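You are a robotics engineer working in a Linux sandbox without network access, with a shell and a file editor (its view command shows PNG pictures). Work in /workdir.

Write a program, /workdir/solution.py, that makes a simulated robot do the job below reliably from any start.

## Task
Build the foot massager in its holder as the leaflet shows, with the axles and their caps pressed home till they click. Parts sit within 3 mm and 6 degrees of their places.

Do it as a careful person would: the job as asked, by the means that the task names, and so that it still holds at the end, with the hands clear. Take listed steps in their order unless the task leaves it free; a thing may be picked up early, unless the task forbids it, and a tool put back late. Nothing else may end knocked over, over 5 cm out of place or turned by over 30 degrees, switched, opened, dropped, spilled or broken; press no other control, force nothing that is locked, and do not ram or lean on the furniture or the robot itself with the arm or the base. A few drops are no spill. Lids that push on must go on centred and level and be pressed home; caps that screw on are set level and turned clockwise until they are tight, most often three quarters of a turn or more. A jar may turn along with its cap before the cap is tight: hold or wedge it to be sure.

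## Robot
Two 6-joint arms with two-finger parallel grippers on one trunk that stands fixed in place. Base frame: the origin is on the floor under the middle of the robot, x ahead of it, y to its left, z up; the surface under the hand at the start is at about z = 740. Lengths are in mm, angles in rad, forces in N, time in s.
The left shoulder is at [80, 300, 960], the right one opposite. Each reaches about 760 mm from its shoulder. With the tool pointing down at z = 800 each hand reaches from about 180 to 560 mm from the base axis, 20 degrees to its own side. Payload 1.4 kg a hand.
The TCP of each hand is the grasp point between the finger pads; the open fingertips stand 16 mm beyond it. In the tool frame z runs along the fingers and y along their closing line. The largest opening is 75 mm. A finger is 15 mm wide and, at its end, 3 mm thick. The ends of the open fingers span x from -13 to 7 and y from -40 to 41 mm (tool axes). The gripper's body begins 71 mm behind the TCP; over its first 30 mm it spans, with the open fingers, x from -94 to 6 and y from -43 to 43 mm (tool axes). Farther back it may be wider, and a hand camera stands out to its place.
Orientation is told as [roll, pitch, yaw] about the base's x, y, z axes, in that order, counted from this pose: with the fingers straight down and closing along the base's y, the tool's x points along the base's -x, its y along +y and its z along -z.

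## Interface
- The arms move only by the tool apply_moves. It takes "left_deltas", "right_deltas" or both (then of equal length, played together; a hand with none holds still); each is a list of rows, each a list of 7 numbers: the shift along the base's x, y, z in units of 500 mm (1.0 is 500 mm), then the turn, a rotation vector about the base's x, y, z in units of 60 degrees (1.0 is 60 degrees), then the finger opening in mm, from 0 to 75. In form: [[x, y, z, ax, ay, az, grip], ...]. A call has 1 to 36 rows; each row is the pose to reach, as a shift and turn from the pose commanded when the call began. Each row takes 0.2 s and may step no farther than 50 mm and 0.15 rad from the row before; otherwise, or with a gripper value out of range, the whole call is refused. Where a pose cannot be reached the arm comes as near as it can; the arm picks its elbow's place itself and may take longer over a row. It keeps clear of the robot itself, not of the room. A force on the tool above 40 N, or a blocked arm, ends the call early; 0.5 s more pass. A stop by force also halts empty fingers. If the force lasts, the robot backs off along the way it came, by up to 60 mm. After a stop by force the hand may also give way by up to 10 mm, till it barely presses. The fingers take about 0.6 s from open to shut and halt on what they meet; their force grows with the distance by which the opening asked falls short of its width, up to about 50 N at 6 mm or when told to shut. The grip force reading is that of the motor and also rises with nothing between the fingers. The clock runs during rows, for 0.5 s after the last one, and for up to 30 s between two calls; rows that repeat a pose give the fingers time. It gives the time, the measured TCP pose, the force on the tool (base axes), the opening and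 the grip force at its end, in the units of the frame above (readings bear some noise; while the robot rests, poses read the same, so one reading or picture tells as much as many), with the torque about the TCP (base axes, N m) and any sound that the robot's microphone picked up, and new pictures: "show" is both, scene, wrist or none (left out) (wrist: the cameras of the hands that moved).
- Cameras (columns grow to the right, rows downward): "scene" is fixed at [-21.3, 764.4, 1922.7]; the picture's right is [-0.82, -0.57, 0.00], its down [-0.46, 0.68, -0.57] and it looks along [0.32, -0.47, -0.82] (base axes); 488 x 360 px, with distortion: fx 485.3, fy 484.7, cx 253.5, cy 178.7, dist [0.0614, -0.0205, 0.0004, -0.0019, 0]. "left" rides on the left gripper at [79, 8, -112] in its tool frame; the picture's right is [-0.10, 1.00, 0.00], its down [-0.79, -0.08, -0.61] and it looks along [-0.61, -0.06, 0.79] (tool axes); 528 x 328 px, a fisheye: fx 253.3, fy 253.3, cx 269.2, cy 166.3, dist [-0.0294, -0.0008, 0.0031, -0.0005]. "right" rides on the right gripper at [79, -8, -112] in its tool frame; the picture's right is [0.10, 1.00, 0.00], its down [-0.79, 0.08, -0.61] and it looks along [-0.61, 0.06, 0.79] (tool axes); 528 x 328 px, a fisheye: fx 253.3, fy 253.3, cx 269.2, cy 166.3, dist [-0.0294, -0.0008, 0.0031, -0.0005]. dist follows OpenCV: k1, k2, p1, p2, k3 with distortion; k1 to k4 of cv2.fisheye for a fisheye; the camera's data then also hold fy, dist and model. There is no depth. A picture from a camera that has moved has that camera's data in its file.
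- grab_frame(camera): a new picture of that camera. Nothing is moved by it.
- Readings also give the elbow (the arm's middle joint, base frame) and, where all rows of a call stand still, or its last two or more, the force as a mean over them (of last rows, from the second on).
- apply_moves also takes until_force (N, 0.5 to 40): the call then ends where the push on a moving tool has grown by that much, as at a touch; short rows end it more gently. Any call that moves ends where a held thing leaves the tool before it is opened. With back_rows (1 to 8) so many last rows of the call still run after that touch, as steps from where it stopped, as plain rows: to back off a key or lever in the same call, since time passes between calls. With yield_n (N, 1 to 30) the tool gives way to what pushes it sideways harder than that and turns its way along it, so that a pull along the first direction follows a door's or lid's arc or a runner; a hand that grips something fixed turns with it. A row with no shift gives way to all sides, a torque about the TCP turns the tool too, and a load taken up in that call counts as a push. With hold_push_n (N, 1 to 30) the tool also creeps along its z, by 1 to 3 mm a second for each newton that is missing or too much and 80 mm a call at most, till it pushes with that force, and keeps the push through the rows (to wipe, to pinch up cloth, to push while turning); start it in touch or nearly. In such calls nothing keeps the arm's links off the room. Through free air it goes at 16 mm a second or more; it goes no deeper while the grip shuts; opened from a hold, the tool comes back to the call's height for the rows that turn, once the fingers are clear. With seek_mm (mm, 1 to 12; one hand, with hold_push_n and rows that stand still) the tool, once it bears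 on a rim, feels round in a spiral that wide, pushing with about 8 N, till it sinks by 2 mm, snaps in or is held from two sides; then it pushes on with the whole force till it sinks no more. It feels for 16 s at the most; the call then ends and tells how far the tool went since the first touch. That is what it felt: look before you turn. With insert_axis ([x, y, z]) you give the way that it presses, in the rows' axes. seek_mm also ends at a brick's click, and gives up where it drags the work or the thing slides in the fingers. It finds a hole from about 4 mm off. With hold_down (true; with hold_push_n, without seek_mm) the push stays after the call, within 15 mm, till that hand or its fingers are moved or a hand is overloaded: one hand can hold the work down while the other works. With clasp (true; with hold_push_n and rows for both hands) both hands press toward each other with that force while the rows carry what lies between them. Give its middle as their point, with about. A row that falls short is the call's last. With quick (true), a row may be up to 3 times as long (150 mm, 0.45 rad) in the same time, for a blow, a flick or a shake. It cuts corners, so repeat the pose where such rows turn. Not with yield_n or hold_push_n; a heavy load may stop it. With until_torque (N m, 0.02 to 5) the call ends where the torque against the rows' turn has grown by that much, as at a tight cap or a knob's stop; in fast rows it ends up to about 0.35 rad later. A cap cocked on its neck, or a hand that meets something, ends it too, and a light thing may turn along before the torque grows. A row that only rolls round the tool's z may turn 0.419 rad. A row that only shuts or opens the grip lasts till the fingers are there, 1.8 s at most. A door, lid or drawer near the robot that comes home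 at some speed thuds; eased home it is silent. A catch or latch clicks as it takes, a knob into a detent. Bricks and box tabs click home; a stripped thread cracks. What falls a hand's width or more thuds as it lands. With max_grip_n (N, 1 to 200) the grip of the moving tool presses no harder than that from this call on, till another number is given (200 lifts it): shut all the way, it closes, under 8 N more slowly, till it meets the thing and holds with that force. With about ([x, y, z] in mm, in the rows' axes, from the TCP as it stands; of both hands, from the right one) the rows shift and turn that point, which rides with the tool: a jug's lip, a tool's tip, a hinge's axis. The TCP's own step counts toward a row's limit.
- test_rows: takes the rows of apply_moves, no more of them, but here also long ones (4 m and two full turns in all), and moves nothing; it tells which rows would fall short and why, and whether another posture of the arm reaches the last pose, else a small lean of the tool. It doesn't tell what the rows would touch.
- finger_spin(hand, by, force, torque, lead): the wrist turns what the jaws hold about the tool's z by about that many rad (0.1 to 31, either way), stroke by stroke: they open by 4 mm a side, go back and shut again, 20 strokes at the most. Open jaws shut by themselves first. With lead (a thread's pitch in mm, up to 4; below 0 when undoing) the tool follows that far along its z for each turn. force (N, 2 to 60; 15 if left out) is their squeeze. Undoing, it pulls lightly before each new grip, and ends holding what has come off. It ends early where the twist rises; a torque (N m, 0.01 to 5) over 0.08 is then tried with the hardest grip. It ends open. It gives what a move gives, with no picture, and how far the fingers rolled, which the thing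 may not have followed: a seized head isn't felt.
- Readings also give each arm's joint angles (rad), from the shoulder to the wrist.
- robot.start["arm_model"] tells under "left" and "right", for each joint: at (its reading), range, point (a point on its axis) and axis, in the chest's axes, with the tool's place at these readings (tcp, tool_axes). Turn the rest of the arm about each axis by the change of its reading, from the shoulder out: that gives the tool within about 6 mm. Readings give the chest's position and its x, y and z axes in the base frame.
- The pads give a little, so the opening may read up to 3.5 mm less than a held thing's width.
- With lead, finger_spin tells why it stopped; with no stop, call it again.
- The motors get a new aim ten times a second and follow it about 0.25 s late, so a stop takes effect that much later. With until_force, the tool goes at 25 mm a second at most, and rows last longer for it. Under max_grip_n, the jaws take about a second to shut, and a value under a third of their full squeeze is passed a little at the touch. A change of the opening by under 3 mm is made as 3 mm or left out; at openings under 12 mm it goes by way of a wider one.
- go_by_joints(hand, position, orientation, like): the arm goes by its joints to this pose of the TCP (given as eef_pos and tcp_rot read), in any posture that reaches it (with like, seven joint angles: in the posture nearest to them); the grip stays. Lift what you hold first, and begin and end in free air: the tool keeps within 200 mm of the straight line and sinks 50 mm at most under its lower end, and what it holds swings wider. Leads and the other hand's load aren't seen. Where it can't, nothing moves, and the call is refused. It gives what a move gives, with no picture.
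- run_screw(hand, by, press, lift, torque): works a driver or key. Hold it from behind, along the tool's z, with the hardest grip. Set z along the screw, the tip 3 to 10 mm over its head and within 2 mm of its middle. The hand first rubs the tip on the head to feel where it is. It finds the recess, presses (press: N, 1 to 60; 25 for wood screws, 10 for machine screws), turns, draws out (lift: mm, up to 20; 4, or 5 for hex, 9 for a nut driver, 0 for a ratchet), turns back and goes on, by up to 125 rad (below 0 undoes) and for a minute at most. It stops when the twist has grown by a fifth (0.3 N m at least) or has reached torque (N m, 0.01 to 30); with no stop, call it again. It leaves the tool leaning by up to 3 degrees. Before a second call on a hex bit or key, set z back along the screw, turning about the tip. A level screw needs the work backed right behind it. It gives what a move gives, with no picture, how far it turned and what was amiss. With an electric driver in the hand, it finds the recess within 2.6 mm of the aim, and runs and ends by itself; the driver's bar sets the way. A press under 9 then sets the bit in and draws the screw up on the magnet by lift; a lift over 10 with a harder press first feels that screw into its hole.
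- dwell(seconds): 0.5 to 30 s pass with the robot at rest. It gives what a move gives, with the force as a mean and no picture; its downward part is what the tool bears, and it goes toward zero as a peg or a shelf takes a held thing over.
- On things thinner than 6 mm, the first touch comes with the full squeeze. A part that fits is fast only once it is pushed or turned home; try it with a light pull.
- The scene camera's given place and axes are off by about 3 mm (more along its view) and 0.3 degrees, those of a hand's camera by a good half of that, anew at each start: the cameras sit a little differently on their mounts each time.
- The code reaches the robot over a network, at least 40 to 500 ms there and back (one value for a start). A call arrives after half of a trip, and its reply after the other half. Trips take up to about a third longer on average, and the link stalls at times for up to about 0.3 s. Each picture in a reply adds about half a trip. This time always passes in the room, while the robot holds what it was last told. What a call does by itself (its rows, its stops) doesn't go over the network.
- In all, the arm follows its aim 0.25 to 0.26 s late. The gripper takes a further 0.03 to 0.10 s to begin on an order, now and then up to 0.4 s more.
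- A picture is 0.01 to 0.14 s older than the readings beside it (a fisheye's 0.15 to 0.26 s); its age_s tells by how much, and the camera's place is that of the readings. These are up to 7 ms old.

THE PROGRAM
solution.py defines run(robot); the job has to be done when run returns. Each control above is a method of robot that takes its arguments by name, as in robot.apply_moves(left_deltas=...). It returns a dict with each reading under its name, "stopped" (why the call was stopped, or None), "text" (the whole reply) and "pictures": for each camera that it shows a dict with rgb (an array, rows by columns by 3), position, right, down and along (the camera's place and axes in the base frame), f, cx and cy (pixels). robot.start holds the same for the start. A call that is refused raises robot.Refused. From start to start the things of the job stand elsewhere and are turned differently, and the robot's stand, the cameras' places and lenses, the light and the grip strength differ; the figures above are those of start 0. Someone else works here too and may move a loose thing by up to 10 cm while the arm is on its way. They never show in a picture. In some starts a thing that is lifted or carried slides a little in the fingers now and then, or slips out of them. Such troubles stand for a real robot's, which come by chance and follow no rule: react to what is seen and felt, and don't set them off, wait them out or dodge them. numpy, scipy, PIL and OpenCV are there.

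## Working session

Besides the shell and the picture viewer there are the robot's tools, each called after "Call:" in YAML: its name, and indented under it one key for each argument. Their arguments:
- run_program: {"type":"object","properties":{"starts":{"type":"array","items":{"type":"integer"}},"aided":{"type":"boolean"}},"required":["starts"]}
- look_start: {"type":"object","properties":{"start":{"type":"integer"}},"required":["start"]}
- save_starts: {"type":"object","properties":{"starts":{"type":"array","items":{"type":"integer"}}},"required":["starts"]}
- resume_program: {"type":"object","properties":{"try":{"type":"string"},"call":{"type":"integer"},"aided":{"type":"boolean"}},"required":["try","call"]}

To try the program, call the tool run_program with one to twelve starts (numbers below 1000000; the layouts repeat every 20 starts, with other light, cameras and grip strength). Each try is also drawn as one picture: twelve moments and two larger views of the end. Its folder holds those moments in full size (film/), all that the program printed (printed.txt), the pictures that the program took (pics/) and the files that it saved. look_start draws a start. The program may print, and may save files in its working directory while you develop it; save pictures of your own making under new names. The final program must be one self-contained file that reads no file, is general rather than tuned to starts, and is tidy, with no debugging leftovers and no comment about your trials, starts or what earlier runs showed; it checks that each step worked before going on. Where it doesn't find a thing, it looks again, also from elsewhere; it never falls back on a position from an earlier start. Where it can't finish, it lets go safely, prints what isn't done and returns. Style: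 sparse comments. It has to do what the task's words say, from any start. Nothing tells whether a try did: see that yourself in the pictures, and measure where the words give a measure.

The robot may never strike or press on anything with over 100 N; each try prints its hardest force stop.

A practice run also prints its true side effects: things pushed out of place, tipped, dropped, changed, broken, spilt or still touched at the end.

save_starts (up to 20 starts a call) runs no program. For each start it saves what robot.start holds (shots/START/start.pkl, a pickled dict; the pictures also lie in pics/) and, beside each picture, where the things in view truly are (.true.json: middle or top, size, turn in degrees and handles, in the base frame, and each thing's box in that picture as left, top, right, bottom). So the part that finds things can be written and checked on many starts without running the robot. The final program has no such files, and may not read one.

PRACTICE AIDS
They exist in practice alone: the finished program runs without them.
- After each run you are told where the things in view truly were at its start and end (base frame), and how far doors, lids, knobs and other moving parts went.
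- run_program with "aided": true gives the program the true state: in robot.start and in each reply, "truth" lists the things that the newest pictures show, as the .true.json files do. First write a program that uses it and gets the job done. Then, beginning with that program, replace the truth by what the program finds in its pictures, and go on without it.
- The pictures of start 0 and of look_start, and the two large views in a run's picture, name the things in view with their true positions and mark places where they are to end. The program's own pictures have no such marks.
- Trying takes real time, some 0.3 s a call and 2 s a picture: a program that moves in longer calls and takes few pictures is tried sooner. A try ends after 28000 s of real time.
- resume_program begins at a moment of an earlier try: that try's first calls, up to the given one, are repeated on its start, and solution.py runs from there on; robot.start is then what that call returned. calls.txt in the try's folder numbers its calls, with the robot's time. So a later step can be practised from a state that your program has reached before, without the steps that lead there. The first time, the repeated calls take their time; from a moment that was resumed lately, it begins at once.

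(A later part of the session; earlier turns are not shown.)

```bash
cd /workdir && wc -l src/*.py && cat src/80*.py
```

```text
   114 src/10_geometry.py
   105 src/20_shapes.py
   136 src/30_camera.py
    91 src/40_kinematics.py
   464 src/50_map.py
   142 src/60_arm.py
   260 src/70_rig.py
   266 src/80_plan.py
   626 src/90_job.py
  2204 total
# The leaflet's steps: what goes on the three axles, and how high above the base board.
STEPS = [((AXLE,) * 3, -AXLE_DEPTH), ((RIBBED, KNOBBED, RIBBED), 0), ((KNOBBED, RIBBED, KNOBBED), 42), ((RAIL,), 84),
         ((KNOBBED, RIBBED, KNOBBED), 98), ((RIBBED, KNOBBED, RIBBED), 140), ((END,), 182), ((CAP,) * 3, 201)]
OPENING = {"axle": 34, "roller": 58, "board": 70, "cap": 42}
PUSH = {AXLE: 42, CAP: 30}
THREAD = 18.0
TOWER = (75, 25, 8, 0, 242)
DETOUR, AWKWARD = 2.5, 3.0


class Seat:
    """The place of one part in the massager."""

    def __init__(self, kind, slot, height):
        self.kind, self.slot, self.height, self.part, self.done = kind, slot, height, None, False
        self.local = pose([slot * PITCH, 0, BASE_TOP + height])
        self.entry = AXLE_DEPTH if kind is AXLE else AXLE_LENGTH - AXLE_DEPTH - height
        self.hover, self.misses = 60.0 if kind is AXLE else 30.0, 0

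    def __str__(self):
        return f"the {self.kind.name} at {self.height:.0f} mm over hole {self.slot + 2}"


def pinch(along, bottom, tilt):
    """A hold with the very fingertips, which stay above this height in the part's frame."""
    height = bottom + 5 * (abs(np.cos(np.radians(tilt))) + abs(np.sin(np.radians(tilt))))
    return pose([along, 0, height], tool(0, tilt)) @ pose([-2, 0, -11])


@functools.lru_cache(None)
def grips(kind, toppled=False):
    """Ways to hold a part, as tool poses in its frame, and what speaks against each."""
    tilts = [-30, -20, -10, 0, *range(10, 56, 5)]
    if kind is AXLE:
        found = [(pose([0, 0, height], tool(0, tilt)) @ pose([3, 0, -3]), 3 * (height > 110))
                 for tilt, height in grid((60, 66, 72), (78, 90, 105, 150, 190))]
    elif kind.family == "roller":
        found = [(pose([0, 0, 27], tool(0, tilt)) @ pose([3, 0, -4]), tilt < 10) for tilt in tilts]
        found += [(pinch(0, 25, tilt), 1.5) for tilt in (-20, 0, 20, 30, 40, 45, 50, 55, 60)]
    else:
        found = [(pinch(along, 2, tilt), (tilt < 0) + 0.3 * (along < -50))
                 for tilt, along in grid(tilts, (0,) if kind is CAP else (-60, -23, 0, 23))]
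    if toppled:
        heights = {"axle": (105, 150), "roller": (25,), "cap": (9,)}[kind.family]
        for height, side, slant in grid(heights, (1, -1), np.linspace(-46, 46, 9)):
            beyond = min(0.55 * kind.block[1] + 2, kind.block[1] - abs(slant) / 8)
            hold = pose([0, 0, height], tool(0, side * (90 + slant))) @ pose([1, 0, beyond - 16])
            found.append((hold, 6 - beyond / 2))
        found += [(end_for_end(CAP) @ pinch(0, 2, tilt), 2) for tilt in (-30, 45, 50) if kind is CAP]
        found += [(pose(21 * UP, turn(2, yaw) @ turn(0, side * np.pi / 2)) @ pose([1, 0, -4]), 1)
                  for yaw, side in grid((0, 0.1), (1, -1)) if kind.family == "roller"]
    return tuple(map(np.array, zip(*found)))


# Far from the robot a board can only be fitted with the fingers nearly level, a hold that the table does not allow.
LEVEL_HOLDS = np.array([pinch(-40, 1, tilt) for tilt in (70, 77, 84)])


def turns(kind):
    """The turns about its own axis that leave a part as it is."""
    return standing(0, 0, np.radians(np.arange(0, 360, 180 if kind.family == "board" else 12)), 0)


def approach(kind, frames):
    """Where the hand waits before it takes a part and after it has let go."""
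    if kind is AXLE:
        return frames @ pose([0, 0, -47])
    return shifted(frames, {"roller": 55, "board": 45, "cap": 36}[kind.family] * UP)


def cheapest(cost, frames):
    best = np.arange(len(cost)), cost.argmin(1)
    return cost[best], frames[best]


class Planner:
    """Rates the ways to take a part and to set it down; an infinite cost marks what cannot be done."""

    def __init__(self, rig):
        self.rig, self.whim = rig, 0.0

    def toppled(self, kind):
        return kind.family != "board" and any(part.fallen and part.kind is kind for part in self.rig.map.things)

    def grips(self, kind):
        return grips(kind, self.toppled(kind))

    def strain(self, arm, frames, opening, least, **options):
        """The cost of having the hand at each of these poses."""
        flat = frames.reshape(-1, 4, 4)
        cost = np.full(len(flat), np.inf)
        near = np.flatnonzero(arm.leeway(arm.backward(flat)) > -0.1) if len(flat) else []
        if len(near):
            q = arm.posture(flat[near])
            leeway = arm.leeway(q)
            good = (leeway > 0.05) & (norm(gap(arm.truly(q), flat[near]) * SELF_SPAN) < 1)
            if good.any():
                room = self.rig.clearance(arm, q[good], opening, alone=True, **options) - least
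                tight = 3 * np.exp(-np.maximum(room, -6) / 4) + 6 * np.exp(-leeway[good] / 0.11)
                cost[near[good]] = np.where(room > -6, tight, np.inf)
        return (cost + self.whim * self.rig.draw.random(len(cost))).reshape(frames.shape[:-2])

    @staticmethod
    def weakness(arm, kind, frames, cost):
        """The cost with what it adds that the hand cannot press hard at a pose."""
        good = np.isfinite(cost)
        if kind in PUSH and good.any():
            lack = np.maximum(PUSH[kind] - arm.might(arm.posture(frames[good])), 0)
            cost[good] += lack * (0.25 if kind is AXLE else 0.6)
        return cost

    def around(self, arm, kind, frame, holds, skip=(), built=False):
        """The cost and the tool pose of each way to take or leave a part at this frame, now or once all is built."""
        frames = frame @ turns(kind)[None] @ holds[:, None]
        tips = (frames @ pose(grid((-8, 6), (-17, 17), (16,)))[:, None, None])[..., 2, 3].min(0)
        cost = np.where((tips > TABLE - 2) & (np.abs(frames[..., 2, 1]) < 0.15), 0, np.inf)
        extra = [(self.rig.holder.frame, TOWER)] * built
        for way in (frames, approach(kind, frames), shifted(frames, (30 if kind is CAP else 50) * UP)):
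            good = np.isfinite(cost)
            here = self.strain(arm, way[good], OPENING[kind.family], 3, skip=skip, extra=extra)
            cost[good] = np.maximum(cost[good], here)
        return cost, frames

    def at_table(self, arm, kind, frame, holds, **options):
        return cheapest(*self.around(arm, kind, frame, holds, **options))

    def at_seat(self, arm, seat, holds):
        """For each hold, the least cost of fitting a part, and the tool pose with the part at its seat."""
        kind = seat.kind
        frames = self.rig.holder.frame @ seat.local @ turns(kind)[None] @ holds[:, None]
        cost = np.where(np.abs(frames[..., 2, 1]) < 0.5, 0, np.inf)
        for rise, least in ((seat.entry + seat.hover, 6), (seat.entry, 4), (max(seat.entry - THREAD - 6, 0), 2)):
            good = np.isfinite(cost)
            here = self.strain(arm, shifted(frames[good], rise * UP), 2 * kind.block[1] + 12, least)
            cost[good] = np.maximum(cost[good], here)
        return cheapest(self.weakness(arm, kind, frames, cost), frames)

    def passing(self, arm, seat, holds):
        """For each hold, the cost of fitting a part after handing it to the other arm."""
        by_its_end = (np.abs(holds[:, 0, 3]) > 55) & (-np.sign(holds[:, 0, 3]) * holds[:, 0, 2] > 0.2)
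        if seat.kind.family != "board":
            return np.full(len(holds), np.inf)
        return np.where(by_its_end, self.at_seat(self.rig.other(arm), seat, LEVEL_HOLDS)[0].min() + DETOUR, np.inf)

    def onward(self, seat):
        """For each arm and each of the grips, the cost of fitting a part without setting it down."""
        holds, against = self.grips(seat.kind)
        return {arm: np.minimum(self.at_seat(arm, seat, holds)[0], self.passing(arm, seat, holds)) + against
                for arm in self.rig.arms}

    def inset(self, points):
        """How far points lie within the edges of the table, to which the holder is screwed."""
        return ([346, 655] - np.abs(points[:, :2] - self.rig.holder.place[:2] - [99, 0])).min(1)

    def spots(self, kind):
        """Free places on the table, the roomiest first."""
        things = [thing for thing in self.rig.map.things if thing.parent not in self.rig.arms]
        places = grid(np.arange(245, 561, 15), np.arange(-435, 436, 15), (TABLE + 10,))
        places = places[self.inset(places) > 36]
        room = np.min([block_distance(carry(inverse(thing.frame), places), thing.kind.block) for thing in things], 0)
        balls, found = kind_balls(kind), []
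        rests = {"board": ANY_WAY[::6], "axle": []}.get(kind.family, ANY_WAY[:1])
        spacing, enough = 65, min(20 * len(rests), 60)
        if kind is AXLE or self.toppled(kind):
            rests, spacing, enough = [*rests, *shifted(lying(kind, 360, 60), 6 * (kind is CAP) * UP)], 100, 120
        while room.max() > kind.block[1] + 16 and len(found) < enough:
            place = places[room.argmax()]
            room[norm(places - place) < spacing] = 0
            for frame in standing(*place[:2]) @ rests:
                centres = carry(frame, balls[:, :3])
                gaps = (block_distance(carry(inverse(thing.frame), centres), thing.kind.block) for thing in things)
                if self.inset(centres).min() > 0 and all(np.all(each > balls[:, 3] + 14) for each in gaps):
                    found.append(frame)
        return found

    def relays(self, seat):
        """Places to leave a part for a second grip: the cost of each grip there, and of fitting it from there."""
        kind, onward = seat.kind, self.onward(seat)
        for spot in self.spots(kind) if kind is not AXLE or self.toppled(kind) else ():
            there = {arm: self.at_table(arm, kind, spot, self.grips(kind)[0], built=True)[0] for arm in onward}
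            yield spot, there, min((there[arm] + onward[arm]).min() for arm in onward) + DETOUR

    def fetch(self, parts, seat, now=True):
        """The best arm, part and tool pose to take it, to be fitted now or else only set aside."""
        kind, arms = seat.kind, self.rig.arms
        holds, against = self.grips(kind)
        starts = [(arm, part, *self.at_table(arm, kind, part.frame, holds, skip=[part]))
                  for arm in arms for part in parts]

        def ways(onward):
            return [((cost + onward[arm]).min() + part.tries, arm, part, frames[(cost + onward[arm]).argmin()])
                    for arm, part, cost, frames in starts]

        options = ways(self.onward(seat)) if now else []
        if parts and min([option[0] for option in options], default=np.inf) > AWKWARD:
            for _, there, rest in self.relays(seat):
                options += ways({arm: there[arm] + against + rest for arm in arms})
        return self.choose(options, f"no {kind.name} is within reach")

    def deliver(self, arm, seat, now=True):
        """What to do with the load: fit it, pass it to the other hand or leave it on the table; and the tool pose."""
        hold = inverse(arm.load.local)[None]
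        cost, frames = self.at_seat(arm, seat, hold)
        options = [(cost[0], "fit", frames[0]), (self.passing(arm, seat, hold)[0], "pass", None)] * now
        if min([option[0] for option in options], default=np.inf) > AWKWARD:
            for spot, _, rest in self.relays(seat):
                cost, frames = self.at_table(arm, seat.kind, spot, hold)
                options.append((cost[0] + rest, "leave", frames[0]))
        return self.choose(options, f"the {seat.kind.name} can be neither fitted nor set down as it is held")

    def unload(self, arm):
        """The tool pose that sets the load down on any free place."""
        kind, hold = arm.load.kind, inverse(arm.load.local)[None]
        spots = [shifted(spot, 10 * (kind is AXLE) * UP) for spot in self.spots(kind)]
        options = [option for spot in spots for option in zip(*self.at_table(arm, kind, spot, hold))]
        return self.choose(options, f"there is no place for the {kind.name}")[0]

    def meeting(self, giver, seat):
        """The tool poses of the giver and the taker at which a board changes hands."""
        taker, kind, old = self.rig.other(giver), seat.kind, inverse(giver.load.local)
        new = turns(kind)[int(old[0, 3] < 0)] @ LEVEL_HOLDS[self.at_seat(taker, seat, LEVEL_HOLDS)[0].argmin()]
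        places = self.rig.draw.uniform([250, -250, 880, 0, -0.6], [450, 250, 1080, 2 * np.pi, 0.6], (6000, 5))
        frames = pose(places[:, :3], turn(2, places[:, 3]) @ turn(1, places[:, 4]))
        frames = frames[((frames @ new)[:, 1, 3] - (frames @ old)[:, 1, 3]) * giver.sign > 80]
        cost = sum(self.strain(arm, way, 70, 25, load=arm.load_balls()) for arm, hold in ((giver, old), (taker, new))
                   for way in (frames @ hold, approach(kind, frames @ hold)))
        return self.choose(zip(cost, frames @ old, frames @ new), f"the hands cannot meet to pass the {kind.name}")

    def take_over(self, part):
        """The tool pose and the free arm that are best for gripping a part that is already in the massager."""
        options = []
        for arm in (arm for arm in self.rig.arms if not arm.load):
            cost, frames = self.around(arm, part.kind, part.frame, grips(part.kind)[0], skip=[part])
            options += zip(*cheapest(self.weakness(arm, part.kind, frames, cost / 2), frames), itertools.repeat(arm))
        return self.choose(options, f"the {part.kind.name} cannot be gripped again")

    def effort(self, part, gone=(), built=False):
        """The least cost of taking a part, were some things gone or the massager built."""
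        holds, against = self.grips(part.kind)
        return np.min([self.at_table(arm, part.kind, part.frame, holds, skip=[part, *gone], built=built)[0] + against
                       for arm in self.rig.arms])

    def orient(self, part):
        """Of a lying roller or axle either end may become the top."""
        if part.kind is not CAP and lean(part.frame) > 45:
            ways = [part.local, part.local @ end_for_end(part.kind)]
            efforts = [self.effort(Thing(part.kind, way), [part]) + self.whim * self.rig.draw.random() for way in ways]
            part.local = ways[np.argmin(efforts)]

    def stranded(self, part):
        """Whether a part had better be moved before the massager stands in the way."""
        later = self.effort(part, self.rig.map.of("axle"), built=True)
        return later > AWKWARD and later > self.effort(part) + 1

    def obstacle(self, part, others):
        """Another loose part that is in the way of this one, if any."""
        now = self.effort(part)
        near = [other for other in others if other is not part and norm(other.place - part.place) < 220]
        return next((other for other in near if now > AWKWARD + 1 and self.effort(part, [other]) < now - 2), None)

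    @staticmethod
    def choose(options, complaint):
        cost, *choice = min(options, key=lambda option: option[0], default=[np.inf])
        if np.isinf(cost):
            raise Trouble(complaint)
        return choice
```

```bash
cd /workdir && cat src/90*.py
```

```text
# Slacks and spreads: three shifts in mm and three turns in rad.
ROUGH = np.array([2.5, 2.5, 2.5, 0.04, 0.04, 0.04])
FINE = np.array([0.8, 0.8, 3.0, 0.02, 0.02, 0.15])
PLUMB = np.array([1.4, 1.4, 4.0, 0.1, 0.1, 0.2])
DRAWN = np.array([3.0, 3.0, 4.0, 0.012, 0.012, 0.1])
BOARD = np.array([1, 1, 1, 1, 1, 0.1])
SEATED = np.array([0.6, 0.6, 1.2, 0.006, 0.006, 0.005])
STUCK = np.array([1.5, 1.5, 3.0, 0.02, 0.03, 0.01])
SLIDE = np.array([1.5, 0.2, 1.5, 0.01, 0.04, 0.01])
PATIENCE = 40


class Job(Rig):
    def __init__(self, robot):
        super().__init__(robot)
        self.plan, self.failures, self.slips, self.sought = Planner(self), 0, 0, 0
        self.steps = [[Seat(kind, k - len(kinds) // 2, height) for k, kind in enumerate(kinds)]
                      for kinds, height in STEPS]
        self.seats = [seat for step in self.steps for seat in step]

    @property
    def clicked(self):
        return "snap" in self.sounds or "click" in self.sounds

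    def survey(self):
        for arm in self.arms:
            self.drive(arm, np.linspace(arm.angles, self.perch(arm, np.degrees(arm.angles[0])), 10))
        self.overview(0)
        for arm in self.arms:
            for waist, roll in ((30, 0), (25, 70), (-15, -70), (-30, 0)):
                self.drive(arm, np.linspace(arm.angles, self.perch(arm, waist, roll), 10), 40)
                self.look(arm)
        self.overview(1)
        self.scour(lambda: all(len(self.map.of(family)) >= count for family, count in STOCK.items()))
        if not self.map.of("holder"):
            raise Trouble("the holder is not to be seen")
        self.holder = self.map.of("holder")[0]

    def overview(self, which):
        for arm in self.arms:
            self.park(arm, self.asides(arm)[which])
        self.look(self.scene)

    def scour(self, found):
        """Looks over the table, from above and then patch by patch, until found() holds."""
        for which in (0, 1):
            if not found():
                self.overview(which)
        for y, x in grid((-110, 110, -330, 330, -550, 550), (280, 540)):
            if found():
                return
            arm = self.peer(np.array([x, y, TABLE]), 330, 1.0)
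            if arm:
                self.look(arm)

    def peer(self, target, distance, steepness):
        """Aims the nearer hand's camera at a place on the table; gives that arm if it got there."""
        def worth(eyes):
            return -3 * np.abs(unit(eyes - target)[:, 2] - steepness) - 3.3 * np.abs(norm(eyes - target) / distance - 1)

        arm = self.arms[int(target[1] < 0)]
        self.park(self.other(arm))
        return arm if self.observe(arm, target[None], worth) else None

    def examine(self, part):
        """Finds a fallen part anew from close by, where it shows which way up it lies."""
        arm = self.peer(part.hulls()[0].mean(0), 150 + part.kind.height / 2, 0.75)
        if arm:
            known = list(self.map.things)
            self.map.lose(part)
            self.look(arm)
            for thing in self.map.things:
                thing.examined |= thing not in known

    def loose(self, kind=None):
        """The free parts of a kind, or else all that lie on the table."""
        return [part for part in self.map.things if part.parent in (None, *self.map.of("stand"))
                and (part.kind is kind if kind else part.kind.family in ("roller", "board", "cap"))]

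    def make_way(self, arm, postures):
        other = self.other(arm)
        if not self.apart(other, other.angles, [arm.balls(q, 75) for q in postures]):
            self.park(other)

    def go(self, arm, frame, *later):
        postures = arm.posture(np.array([frame, *later]))
        self.make_way(arm, postures)
        self.travel(arm, postures[0])

    def sight(self, arm, part, kind):
        self.map.loosen(part, [1, 1, 0, 0, 0, 0.02])
        self.look(arm)
        if part not in self.map.things or part.gainsaid or part.kind is not kind:
            raise Missing(f"the {kind.name} is not where it was")

    def land(self, arm, goal):
        """Takes the open hand the last bit of its way, slowly, as the fingertips may meet the table first."""
        self.glide(arm, goal, 2.5)
        if arm.force[2] > 5:
            goal = shifted(goal, np.clip(arm.frame[2, 3] - goal[2, 3], 0, 5) * UP)
            self.ease(arm)
        self.settle(arm, goal, np.zeros(3), ROUGH)

    def take(self, arm, part, goal):
        kind, local, giver = part.kind, inverse(part.frame) @ goal, self.other(arm)
        arm.grip = OPENING[kind.family]
        part.tries += 1
        if part is giver.load:
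            self.drive(arm, self.route(arm, arm.posture(approach(kind, goal))))
        else:
            self.go(arm, approach(kind, goal), goal)
        self.sight(arm, part, kind)
        if np.isinf(self.plan.strain(arm, (part.frame @ local)[None], arm.grip, 0, skip=[part])[0]):
            raise Trouble(f"something is in the way of the {kind.name}")
        self.glide(arm, bump(arm.frame, 0.75 * gap(part.frame @ local, arm.frame)))
        self.sight(arm, part, kind)
        self.land(arm, part.frame @ local)
        self.grip(arm, 0)
        if not arm.holds(kind):
            self.grip(arm, OPENING[kind.family])
            self.glide(arm, approach(kind, arm.frame))
            raise Missing(f"the {kind.name} is not between the fingers")
        self.map.hand_over(part, arm)
        arm.load, part.tries = part, 0
        self.map.loosen(part, np.r_[0.7, 2, 0.7, np.array([0.03, 0.02, 0.03]) * (kind is not CAP)])
        if part is giver.load:
            giver.load = None
            self.let_go(giver, kind)
        self.measure(arm)

    def fetch(self, parts, seat, now=True):
        arm, part, goal = self.plan.fetch(parts, seat, now)
        stand = part.parent
        try:
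            self.take(arm, part, goal)
        except Missing:
            if stand and part.tries > 1 and part in self.map.things:
                self.lose(part)
            raise
        if stand:
            self.draw_out(arm, stand)
        else:
            self.lift(arm, 52)
        return arm

    def draw_out(self, arm, stand):
        """A tilted axle jams and takes the stand along. The hand nods as it rises, so it sets out leaning back."""
        part, pitch = arm.load, arm.chain(arm.q)[2][1]
        start = pose(part.place, spin(-0.02 * pitch) @ turn(2, heading(part.frame))) @ inverse(part.local)
        self.map.loosen(stand, [4, 4, 0, 0, 0, 0.05])
        with contextlib.suppress(Trouble):
            self.settle(arm, start, part.local[:3, 3], DRAWN)
            self.lift(arm, 52)
        if arm.holds(AXLE) and arm.frame[2, 3] < start[2, 3] + 32:
            with contextlib.suppress(Trouble):
                self.glide(arm, start, 8)
            self.map.hand_over(part, stand)
            arm.load, part.tries = None, 1
            self.let_go(arm, AXLE)
            raise Trouble("the axle sticks in the stand")

    def supply(self, seat):
        """Gets a part for the seat into a hand."""
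        self.look(self.scene)
        self.scour(lambda: self.loose(seat.kind) and (self.sought == self.slips or not self.map.lost))
        self.sought = self.slips
        for part in self.loose(seat.kind):
            if part.fallen and not part.examined and part in self.map.things:
                self.examine(part)
        for part in self.loose(seat.kind):
            self.plan.orient(part)
        if len(self.loose(seat.kind)) == 1:
            obstacle = self.plan.obstacle(self.loose(seat.kind)[0], self.loose())
            if obstacle:
                self.set_aside(obstacle)
        return self.fetch(self.loose(seat.kind), seat)

    def seat_for(self, part):
        return [seat for seat in self.seats if seat.kind is part.kind][-1]

    def set_aside(self, part):
        self.put_down(self.fetch([part], self.seat_for(part), now=False))

    def put_down(self, arm):
        self.leave(arm, self.plan.deliver(arm, self.seat_for(arm.load), now=False)[1])

    def hand_on(self, arm, seat):
        give, take = self.plan.meeting(arm, seat)
        local = inverse(give @ arm.load.local) @ take
        self.go(arm, give)
        self.ease(arm)
        self.check(arm, [arm])
        self.take(self.other(arm), arm.load, arm.load.frame @ local)

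    def lift(self, arm, height):
        lifted = shifted(arm.frame, height * UP)
        for _ in range(3):
            if lifted[2, 3] - arm.frame[2, 3] > 6:
                self.glide(arm, lifted, 10)

    def check(self, arm, eyes):
        """Finds the load anew in the fingers, where it may have slid."""
        part = arm.load
        if arm.holds(part.kind):
            modes = lever(part.local[:3, 3]).T * np.repeat([1, part.kind is not CAP], 3)[:, None]
            self.map.loosen(part, SLIDE[:, None] * modes)
            slips = np.vstack([SLIDE[:, None] * modes / 2, 0.07 * modes[4], 7 * arm.frame[2, :3] @ modes[:3]])
            self.map.fit(self.measure(*eyes), [part], [(part, slips)])
        if not arm.holds(part.kind):
            raise Trouble(f"the {part.kind.name} has slipped out")

    def let_go(self, arm, kind):
        self.grip(arm, 2 * kind.block[1] + 16)
        self.glide(arm, approach(kind, arm.frame))

    def leave(self, arm, goal):
        part = arm.load
        spot = goal @ part.local
        self.go(arm, shifted(goal, 45 * UP), goal)
        self.check(arm, [arm])
        self.glide(arm, shifted(spot, 6 * UP) @ inverse(part.local))
        self.settle(arm, shifted(spot, -1 * UP) @ inverse(part.local), np.zeros(3), ROUGH)
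        place = np.r_[part.place[:2], TABLE + part.kind.block[1] * (lean(spot) > 45)]
        self.map.put(part, None, pose(place, spot[:3, :3]), [3, 3, 0.15, 0.002, 0.002, 0.06])
        arm.load = None
        self.let_go(arm, part.kind)
        self.look(arm)

    def framework(self):
        """The seats of the axles and boards that stand in the holder."""
        return [seat for seat in self.seats if seat.part and seat.part.parent is self.holder]

    def sway(self):
        """Allows for the axles to lean: they do so at a touch and stay so, and each board ties them closer."""
        seats, modes = self.framework(), np.zeros((len(self.map.doubt), 3))
        for seat in seats:
            rise = seat.height + AXLE_DEPTH
            modes[seat.part.index, :2] = lever(rise * UP)[:, 3:5]
            if seat.kind is AXLE:
                modes[seat.part.index[3], 2] = seat.slot
                self.map.loosen(seat.part, np.array([0, 0, 0, 0.012, 0.012, 0]) / 4 ** max(len(seats) - 3, 0))
            else:
                modes[seat.part.index[4:], 1:] = np.diag([0, -rise / PITCH])
        self.map.doubt += 0.008 ** 2 * modes @ modes.T

    def enter(self, seat):
        """Enters the part in the map at its seat; rollers and caps go with their axle."""
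        if seat.kind.family in ("roller", "cap"):
            axle = self.steps[0][seat.slot + 1]
            self.map.put(seat.part, axle.part, inverse(axle.local) @ seat.local, SEATED)
        else:
            self.map.put(seat.part, self.holder, seat.local, SEATED)

    def release(self, arm, seat):
        """Lets go of the load at its seat; a rail that is not heard to land may have stuck where it was."""
        part, held = seat.part, inverse(self.holder.frame) @ seat.part.frame
        arm.load = None
        self.enter(seat)
        self.let_go(arm, seat.kind)
        if seat.kind is RAIL and "thud" not in self.sounds:
            self.map.put(part, self.holder, held, STUCK)
            self.map.fit([self.view(arm)], [part])
            if part.support > 0.3:
                seat.done = False
            else:
                self.enter(seat)

    def offset(self, seat):
        """How far the top of a fitted part is off its place, in the holder's axes."""
        top = seat.kind.height * UP
        return carry(inverse(self.holder.frame @ seat.local) @ seat.part.frame, top) - top

    def splay(self):
        """The step that centres a board over the axles, and how far the worst tip is then off its hole."""
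        tips = np.array([self.offset(axle)[:2] for axle in self.steps[0]])
        yaw = (tips[2, 1] - tips[0, 1]) / 2 / PITCH
        tips[:, 1] -= yaw * PITCH * np.array([-1, 0, 1])
        middle = (tips.min(0) + tips.max(0)) / 2
        return np.r_[middle, 0, 0, 0, yaw], norm(tips - middle).max()

    def mouth(self, seat, plumb=False):
        """Where the underside of the part first meets what it fits on or in; with plumb, were all upright."""
        local = seat.local @ pose(seat.entry * UP)
        if seat.kind is CAP and not plumb:
            board = self.steps[-2][0]
            local[:2, 3] = carry(board.part.local @ inverse(board.local), local[:3, 3])[:2]
        elif seat.kind.family == "board" and not plumb:
            local = bump(local, self.splay()[0])
        elif seat.kind.family == "roller" and not plumb:
            local = shifted(local, self.offset(self.steps[0][seat.slot + 1]))
        return self.holder.frame @ local

    def aligned(self, arm, seat, rise, plumb=False):
        """The tool pose that holds the load on the axis of its seat, this far above the mouth."""
        mouth = self.mouth(seat, plumb)
        yaw = heading(inverse(mouth) @ arm.load.frame)
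        if seat.kind.family == "board":
            yaw = np.pi * round(yaw / np.pi)
        return mouth @ standing(0, 0, yaw, rise) @ inverse(arm.load.local)

    def depth(self, arm, seat):
        """How far the load has passed the mouth; of a board, its highest hole."""
        holes = grid((-PITCH, PITCH), (0,), (0,)) * (seat.kind.family == "board")
        return -carry(inverse(self.mouth(seat)) @ arm.load.frame, holes)[:, 2].max()

    def backdrop(self, eyes, point):
        """For each eye, how near its line of sight passes the parts that lie behind the point."""
        spots = point + unit(point - eyes)[:, None] * np.arange(40, 500, 20)[:, None]
        return np.min([block_distance(carry(inverse(thing.frame), spots), thing.kind.block).min(1)
                       for thing in self.map.things if thing.kind is not LEAFLET and thing.parent not in self.arms], 0)

    def watch(self, arm, seat, postures):
        """Brings the other camera to where it sees the mouth from the side."""
        other, target = self.other(arm), self.mouth(seat)[:3, 3]
        sight = unit((target - (arm.truly(postures[0]) @ arm.camera)[:3, 3]) * [1, 1, 0])

        def worth(eyes):
            way = unit(target - eyes)
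            merit = -np.abs(norm(target - eyes) - 190) / 100 - 2 * np.abs(way @ sight) - 2 * np.abs(way[:, 2] + 0.4)
            if seat.kind is AXLE:
                merit += self.backdrop(eyes, target + 0.9 * seat.hover * UP).clip(0, 20) / 20 * (abs(way @ sight) < 0.7)
            return merit

        targets = target + grid((0,), (0,), (-30, seat.hover + 10))
        if seat.kind is RAIL:
            targets = np.vstack([targets, carry(self.mouth(seat), grid((-PITCH, PITCH), (0,), (0,)))])
        if not other.load and self.observe(other, targets, worth, [arm.balls(q, 50) for q in postures]):
            return [arm, other]
        self.make_way(arm, postures)
        return [arm]

    def swing(self, arm, seat, rise):
        """The posture from which the shoulder alone, which keeps to its arc, lowers the load into the mouth."""
        q = arm.posture(self.aligned(arm, seat, 0))
        rate = lever(arm.load.place - arm.frame[:3, 3]) @ arm.jacobian(q) @ SHOULDER
        return q + SHOULDER * rise / rate[2], rate

    def line_up(self, arm, seat, eyes):
        """Holds the load just over the mouth; after a miss, a little aside, each time another way."""
        self.sway()
        self.check(arm, eyes)
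        self.drive(arm, np.linspace(arm.angles, self.swing(arm, seat, 11)[0], 8)[1:], 8)
        self.ease(arm)
        aside = turn(2, 2.4 * seat.misses)[0] * min(0.6 * seat.misses, 1.6)
        slack = FINE * BOARD ** (seat.kind.family == "board")
        for _ in range(4):
            self.measure(*eyes)
            q, rate = self.swing(arm, seat, 7)
            if seat.kind is RAIL and self.splay()[1] > 2.1 + self.plan.whim:
                raise Trouble("the axles lean too far for the rail")
            if self.settle(arm, shifted(arm.truly(q), aside), arm.load.local[:3, 3], slack, rate) < 3:
                break

    def dip(self, arm, seat, depth):
        """Lowers the load by the shoulder alone, to this depth or until something holds it up."""
        start, first, rate = arm.q, self.depth(arm, seat), self.swing(arm, seat, 0)[1][2]
        aim, reached = start + SHOULDER * arm.drag(start), first
        for stride in (max(4.5 - first, 3), *[3 if seat.kind in PUSH else 14] * 4):
            give = (start - arm.q)[1] * rate - (reached - first)
            if reached > depth - 1 or give > (3.5 if reached < 4 or seat.kind is AXLE else 7):
                break
            aim = aim - SHOULDER * min(stride, depth - reached) / rate
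            self.send(arm, arm.spaced(np.array([arm.aim, aim]), 4))
            reached = self.depth(arm, seat)
            if arm.force[2] > 4.5:
                break

    def true_up(self, arm, seat):
        """Draws the axles upright by the load that sits on them."""
        local = arm.load.local
        point = carry(local, inverse(local)[2, 3] * UP)
        slack = PLUMB * BOARD ** (seat.kind.family == "board")
        with contextlib.suppress(Trouble):
            if self.settle(arm, self.aligned(arm, seat, -self.depth(arm, seat), plumb=True), point, slack):
                tied = seat.kind.family == "board" or len(self.framework()) > 3
                for other in self.framework():
                    if tied or other.slot == seat.slot:
                        self.enter(other)
                self.sway()

    def press(self, arm, least, most):
        """Pushes the load straight down, harder and harder, till it clicks."""
        start = arm.q.copy()
        least, most = np.minimum([least, most], arm.might(arm.q[None])[0])
        with contextlib.suppress(Trouble):
            for force in np.linspace(least, most, int((most - least) / 3.5) + 2):
                if self.clicked or arm.force[2] > 33:
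                    break
                self.send(arm, arm.spaced(np.array([arm.aim, arm.pushing(start, force)]), 10), rest=2)
        with contextlib.suppress(Trouble):
            self.send(arm, arm.spaced(np.array([arm.aim, (arm.q + start) / 2]), 15))
        return self.clicked

    def thread(self, arm, seat, eyes):
        """Rollers and boards slide home by themselves once they are well on all their axles."""
        board = seat.kind.family == "board"
        self.dip(arm, seat, max(THREAD, self.depth(arm, seat) + 10))
        if board:
            self.check(arm, eyes)
        seat.done = self.depth(arm, seat) > (12 if board else 7)
        seat.part = arm.load if seat.done else None
        if seat.done:
            self.true_up(arm, seat)

    def plant(self, arm, seat, eyes):
        """An axle that has gone in but has not clicked stays in: pulling it would lift the base board."""
        if seat.done:
            return self.true_up(arm, seat)
        if not seat.part:
            self.dip(arm, seat, 12)
            touch = self.depth(arm, seat)
            if touch > 10 or not self.press(arm, 8, 18) and self.depth(arm, seat) < touch + 2:
                arm.load.local = arm.load.local @ pose((touch - 1) * UP)
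                return
        seat.part = arm.load
        seat.done = self.clicked or self.press(arm, 18, PUSH[AXLE])

    def cap(self, arm, seat, eyes):
        """A cap is pressed with the axles upright, and they are left so."""
        if not seat.part:
            self.dip(arm, seat, 5.5)
            self.measure(*eyes)
            if self.depth(arm, seat) < 3.5:
                return
        seat.part = arm.load
        with contextlib.suppress(Trouble):
            if not seat.done:
                self.true_up(arm, seat)
                self.dip(arm, seat, 8)
                self.press(arm, 8, PUSH[CAP])
                self.sway()
                self.check(arm, eyes)
            if seat.done or self.clicked or self.depth(arm, seat) > 5:
                self.true_up(arm, seat)
            else:
                seat.part = None
        seat.done |= self.clicked

    def attach(self, arm, seat, eyes):
        self.sounds = ""
        {AXLE: self.plant, CAP: self.cap}.get(seat.kind, self.thread)(arm, seat, eyes)
        if not seat.part:
            seat.misses += 1
            self.glide(arm, self.aligned(arm, seat, seat.hover - 15), 8)

    def fit(self, arm, seat, goal):
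        rises = seat.entry + np.array([[seat.hover], [-min(THREAD, seat.entry)]])
        postures = arm.posture(shifted(goal, rises * UP))
        postures = np.vstack([postures, arm.pushing(postures[1], PUSH.get(seat.kind, 0) * np.array([[0.5], [1]]))])
        self.make_way(arm, postures[:1])
        self.travel(arm, postures[0])
        try:
            eyes = self.watch(arm, seat, postures)
            for _ in range(4):
                self.line_up(arm, seat, eyes)
                self.attach(arm, seat, eyes)
                if seat.part:
                    return
            raise Trouble(f"{seat} does not go on")
        finally:
            # What slips out over its place may fall into it; the next look will tell.
            if not arm.holds(seat.kind):
                seat.part = arm.load
            if seat.part:
                self.release(arm, seat)

    def redo(self, seat):
        """Grips a part that is already in the massager, to set it right."""
        part = seat.part
        goal, arm = self.plan.take_over(part)
        postures = arm.pushing(arm.posture(goal), PUSH.get(seat.kind, 0) * np.array([[0], [0.5], [1]]))
        self.make_way(arm, postures)
        self.sway()
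        try:
            self.take(arm, part, goal)
        except Missing:
            if part.tries > 1 and not seat.done:
                self.lose(part)
            raise
        try:
            self.attach(arm, seat, self.watch(arm, seat, postures))
        finally:
            if seat.part:
                self.release(arm, seat)

    def crooked(self, seats, limit):
        """The seat, if any, whose part leans off its place by more than the limit."""
        worst = max(seats, key=lambda seat: norm(self.offset(seat)[:2]))
        return worst if norm(self.offset(worst)[:2]) > limit else None

    def lose(self, part):
        self.map.lose(part)
        self.slips += 1
        for seat in self.seats:
            if seat.part is part:
                seat.part, seat.done = None, False

    def recover(self):
        """Notes what has slipped out of a hand, and lifts the hands clear."""
        for arm in self.arms:
            with contextlib.suppress(Trouble):
                if arm.load:
                    self.ease(arm)
            if arm.load and not arm.holds(arm.load.kind):
                self.lose(arm.load)
                arm.load = None
            with contextlib.suppress(Trouble):
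                if not arm.load and arm.grip == 0:
                    self.grip(arm, min(arm.width + 16, 75))
                if arm.frame[2, 3] < TABLE + 290:
                    self.lift(arm, 40)

    def advance(self, seat):
        """Takes the next step toward filling the seat."""
        if seat.part and seat.kind not in PUSH:
            self.inspect([seat])
        if seat.part:
            return seat.done or self.redo(seat)
        arm = next((arm for arm in self.arms if arm.load), None) or self.supply(seat)
        if arm.load.kind is not seat.kind:
            return self.put_down(arm)
        action, goal = self.plan.deliver(arm, seat)
        if action == "fit":
            self.fit(arm, seat, goal)
        elif action == "pass":
            self.hand_on(arm, seat)
        else:
            self.leave(arm, goal)

    def attempt(self, step, *arguments):
        try:
            step(*arguments)
            return True
        except Trouble as trouble:
            self.failures += 1
            if self.failures > PATIENCE:
                raise
            print(f"Trying again: {trouble}.")
            self.recover()
            return False

    def straighten(self, seats, limit):
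        for _ in seats:
            if self.crooked(seats, limit):
                self.attempt(self.redo, self.crooked(seats, limit))

    def mount(self, seat):
        self.plan.whim = 0.0
        for _ in range(12):
            if not seat.done and not self.attempt(self.advance, seat):
                self.plan.whim += 0.7
                if seat.kind is RAIL and any(arm.load for arm in self.arms):
                    self.straighten(self.steps[0], 1.5)
        if not seat.done:
            raise Trouble(f"{seat} could not be fitted")

    def clear_up(self):
        """Moves the parts that the massager would cut off."""
        for _ in range(6):
            arm = next((arm for arm in self.arms if arm.load), None)
            part = arm or next(filter(self.plan.stranded, self.loose()), None)
            if not part:
                return
            self.attempt(self.put_down if arm else self.set_aside, part)

    def inspect(self, step):
        """Looks at the parts of a step from the front, for any that has stuck on the way down."""
        middle = carry(self.holder.frame, (BASE_TOP + max(step[0].height, 0) + step[0].kind.height / 2) * UP)
        front = self.holder.frame[:3, 1] * -np.sign(self.holder.frame[0, 1])
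        targets = middle + grid((0,), (-65, 65), (-20, 30))

        def worth(eyes):
            way = unit(eyes - middle)
            return -np.abs(norm(eyes - middle) - 220) / 100 + 3 * way @ front - 2 * np.abs(way[:, 2] - 0.3)

        arm = self.arms[int(middle[1] < 0)]
        self.park(self.other(arm))
        if self.observe(arm, targets, worth):
            self.sway()
            view, = self.measure(arm)
            for seat in step if step[0].kind not in PUSH else ():
                if self.map.vacant(view, seat.part):
                    self.map.fit([view], astray=[(seat.part, np.array([1, 1, seat.entry / 2, 0.01, 0.03, 0.01]))])
                seat.done = self.offset(seat)[2] < 4
                if self.map.vacant(view, seat.part):
                    self.lose(seat.part)

    def build(self):
        if not self.holder:
            self.survey()
            self.clear_up()
        for step in self.steps:
            rounds = itertools.count(1)
            while not all(seat.done for seat in step):
                if next(rounds) > 4:
                    raise Trouble(f"the {step[0].kind.name} and its like do not stay in place")
                for seat in step[::-1]:
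                    self.mount(seat)
                self.attempt(self.inspect, step)
        for _ in range(2):
            if self.crooked(self.steps[-1], 2.0):
                self.attempt(self.redo, self.crooked(self.steps[-1], 2.0))
                self.attempt(self.inspect, self.steps[-1])

    def withdraw(self):
        """Sets down what a hand still holds and takes both hands out of the way."""
        for arm in self.arms * 2:
            try:
                if arm.load:
                    self.leave(arm, self.plan.unload(arm))
            except Trouble:
                self.recover()
        for arm in self.arms * 2:
            with contextlib.suppress(Trouble):
                self.park(arm)


def run(robot):
    job = Job(robot)
    try:
        job.build()
    except Trouble as trouble:
        print(f"Giving up: {trouble}.")
    job.withdraw()
    undone = [str(seat) for seat in job.seats if not seat.done]
    print("Not fitted: " + "; ".join(undone) + "." if undone else "The massager is built.")
```

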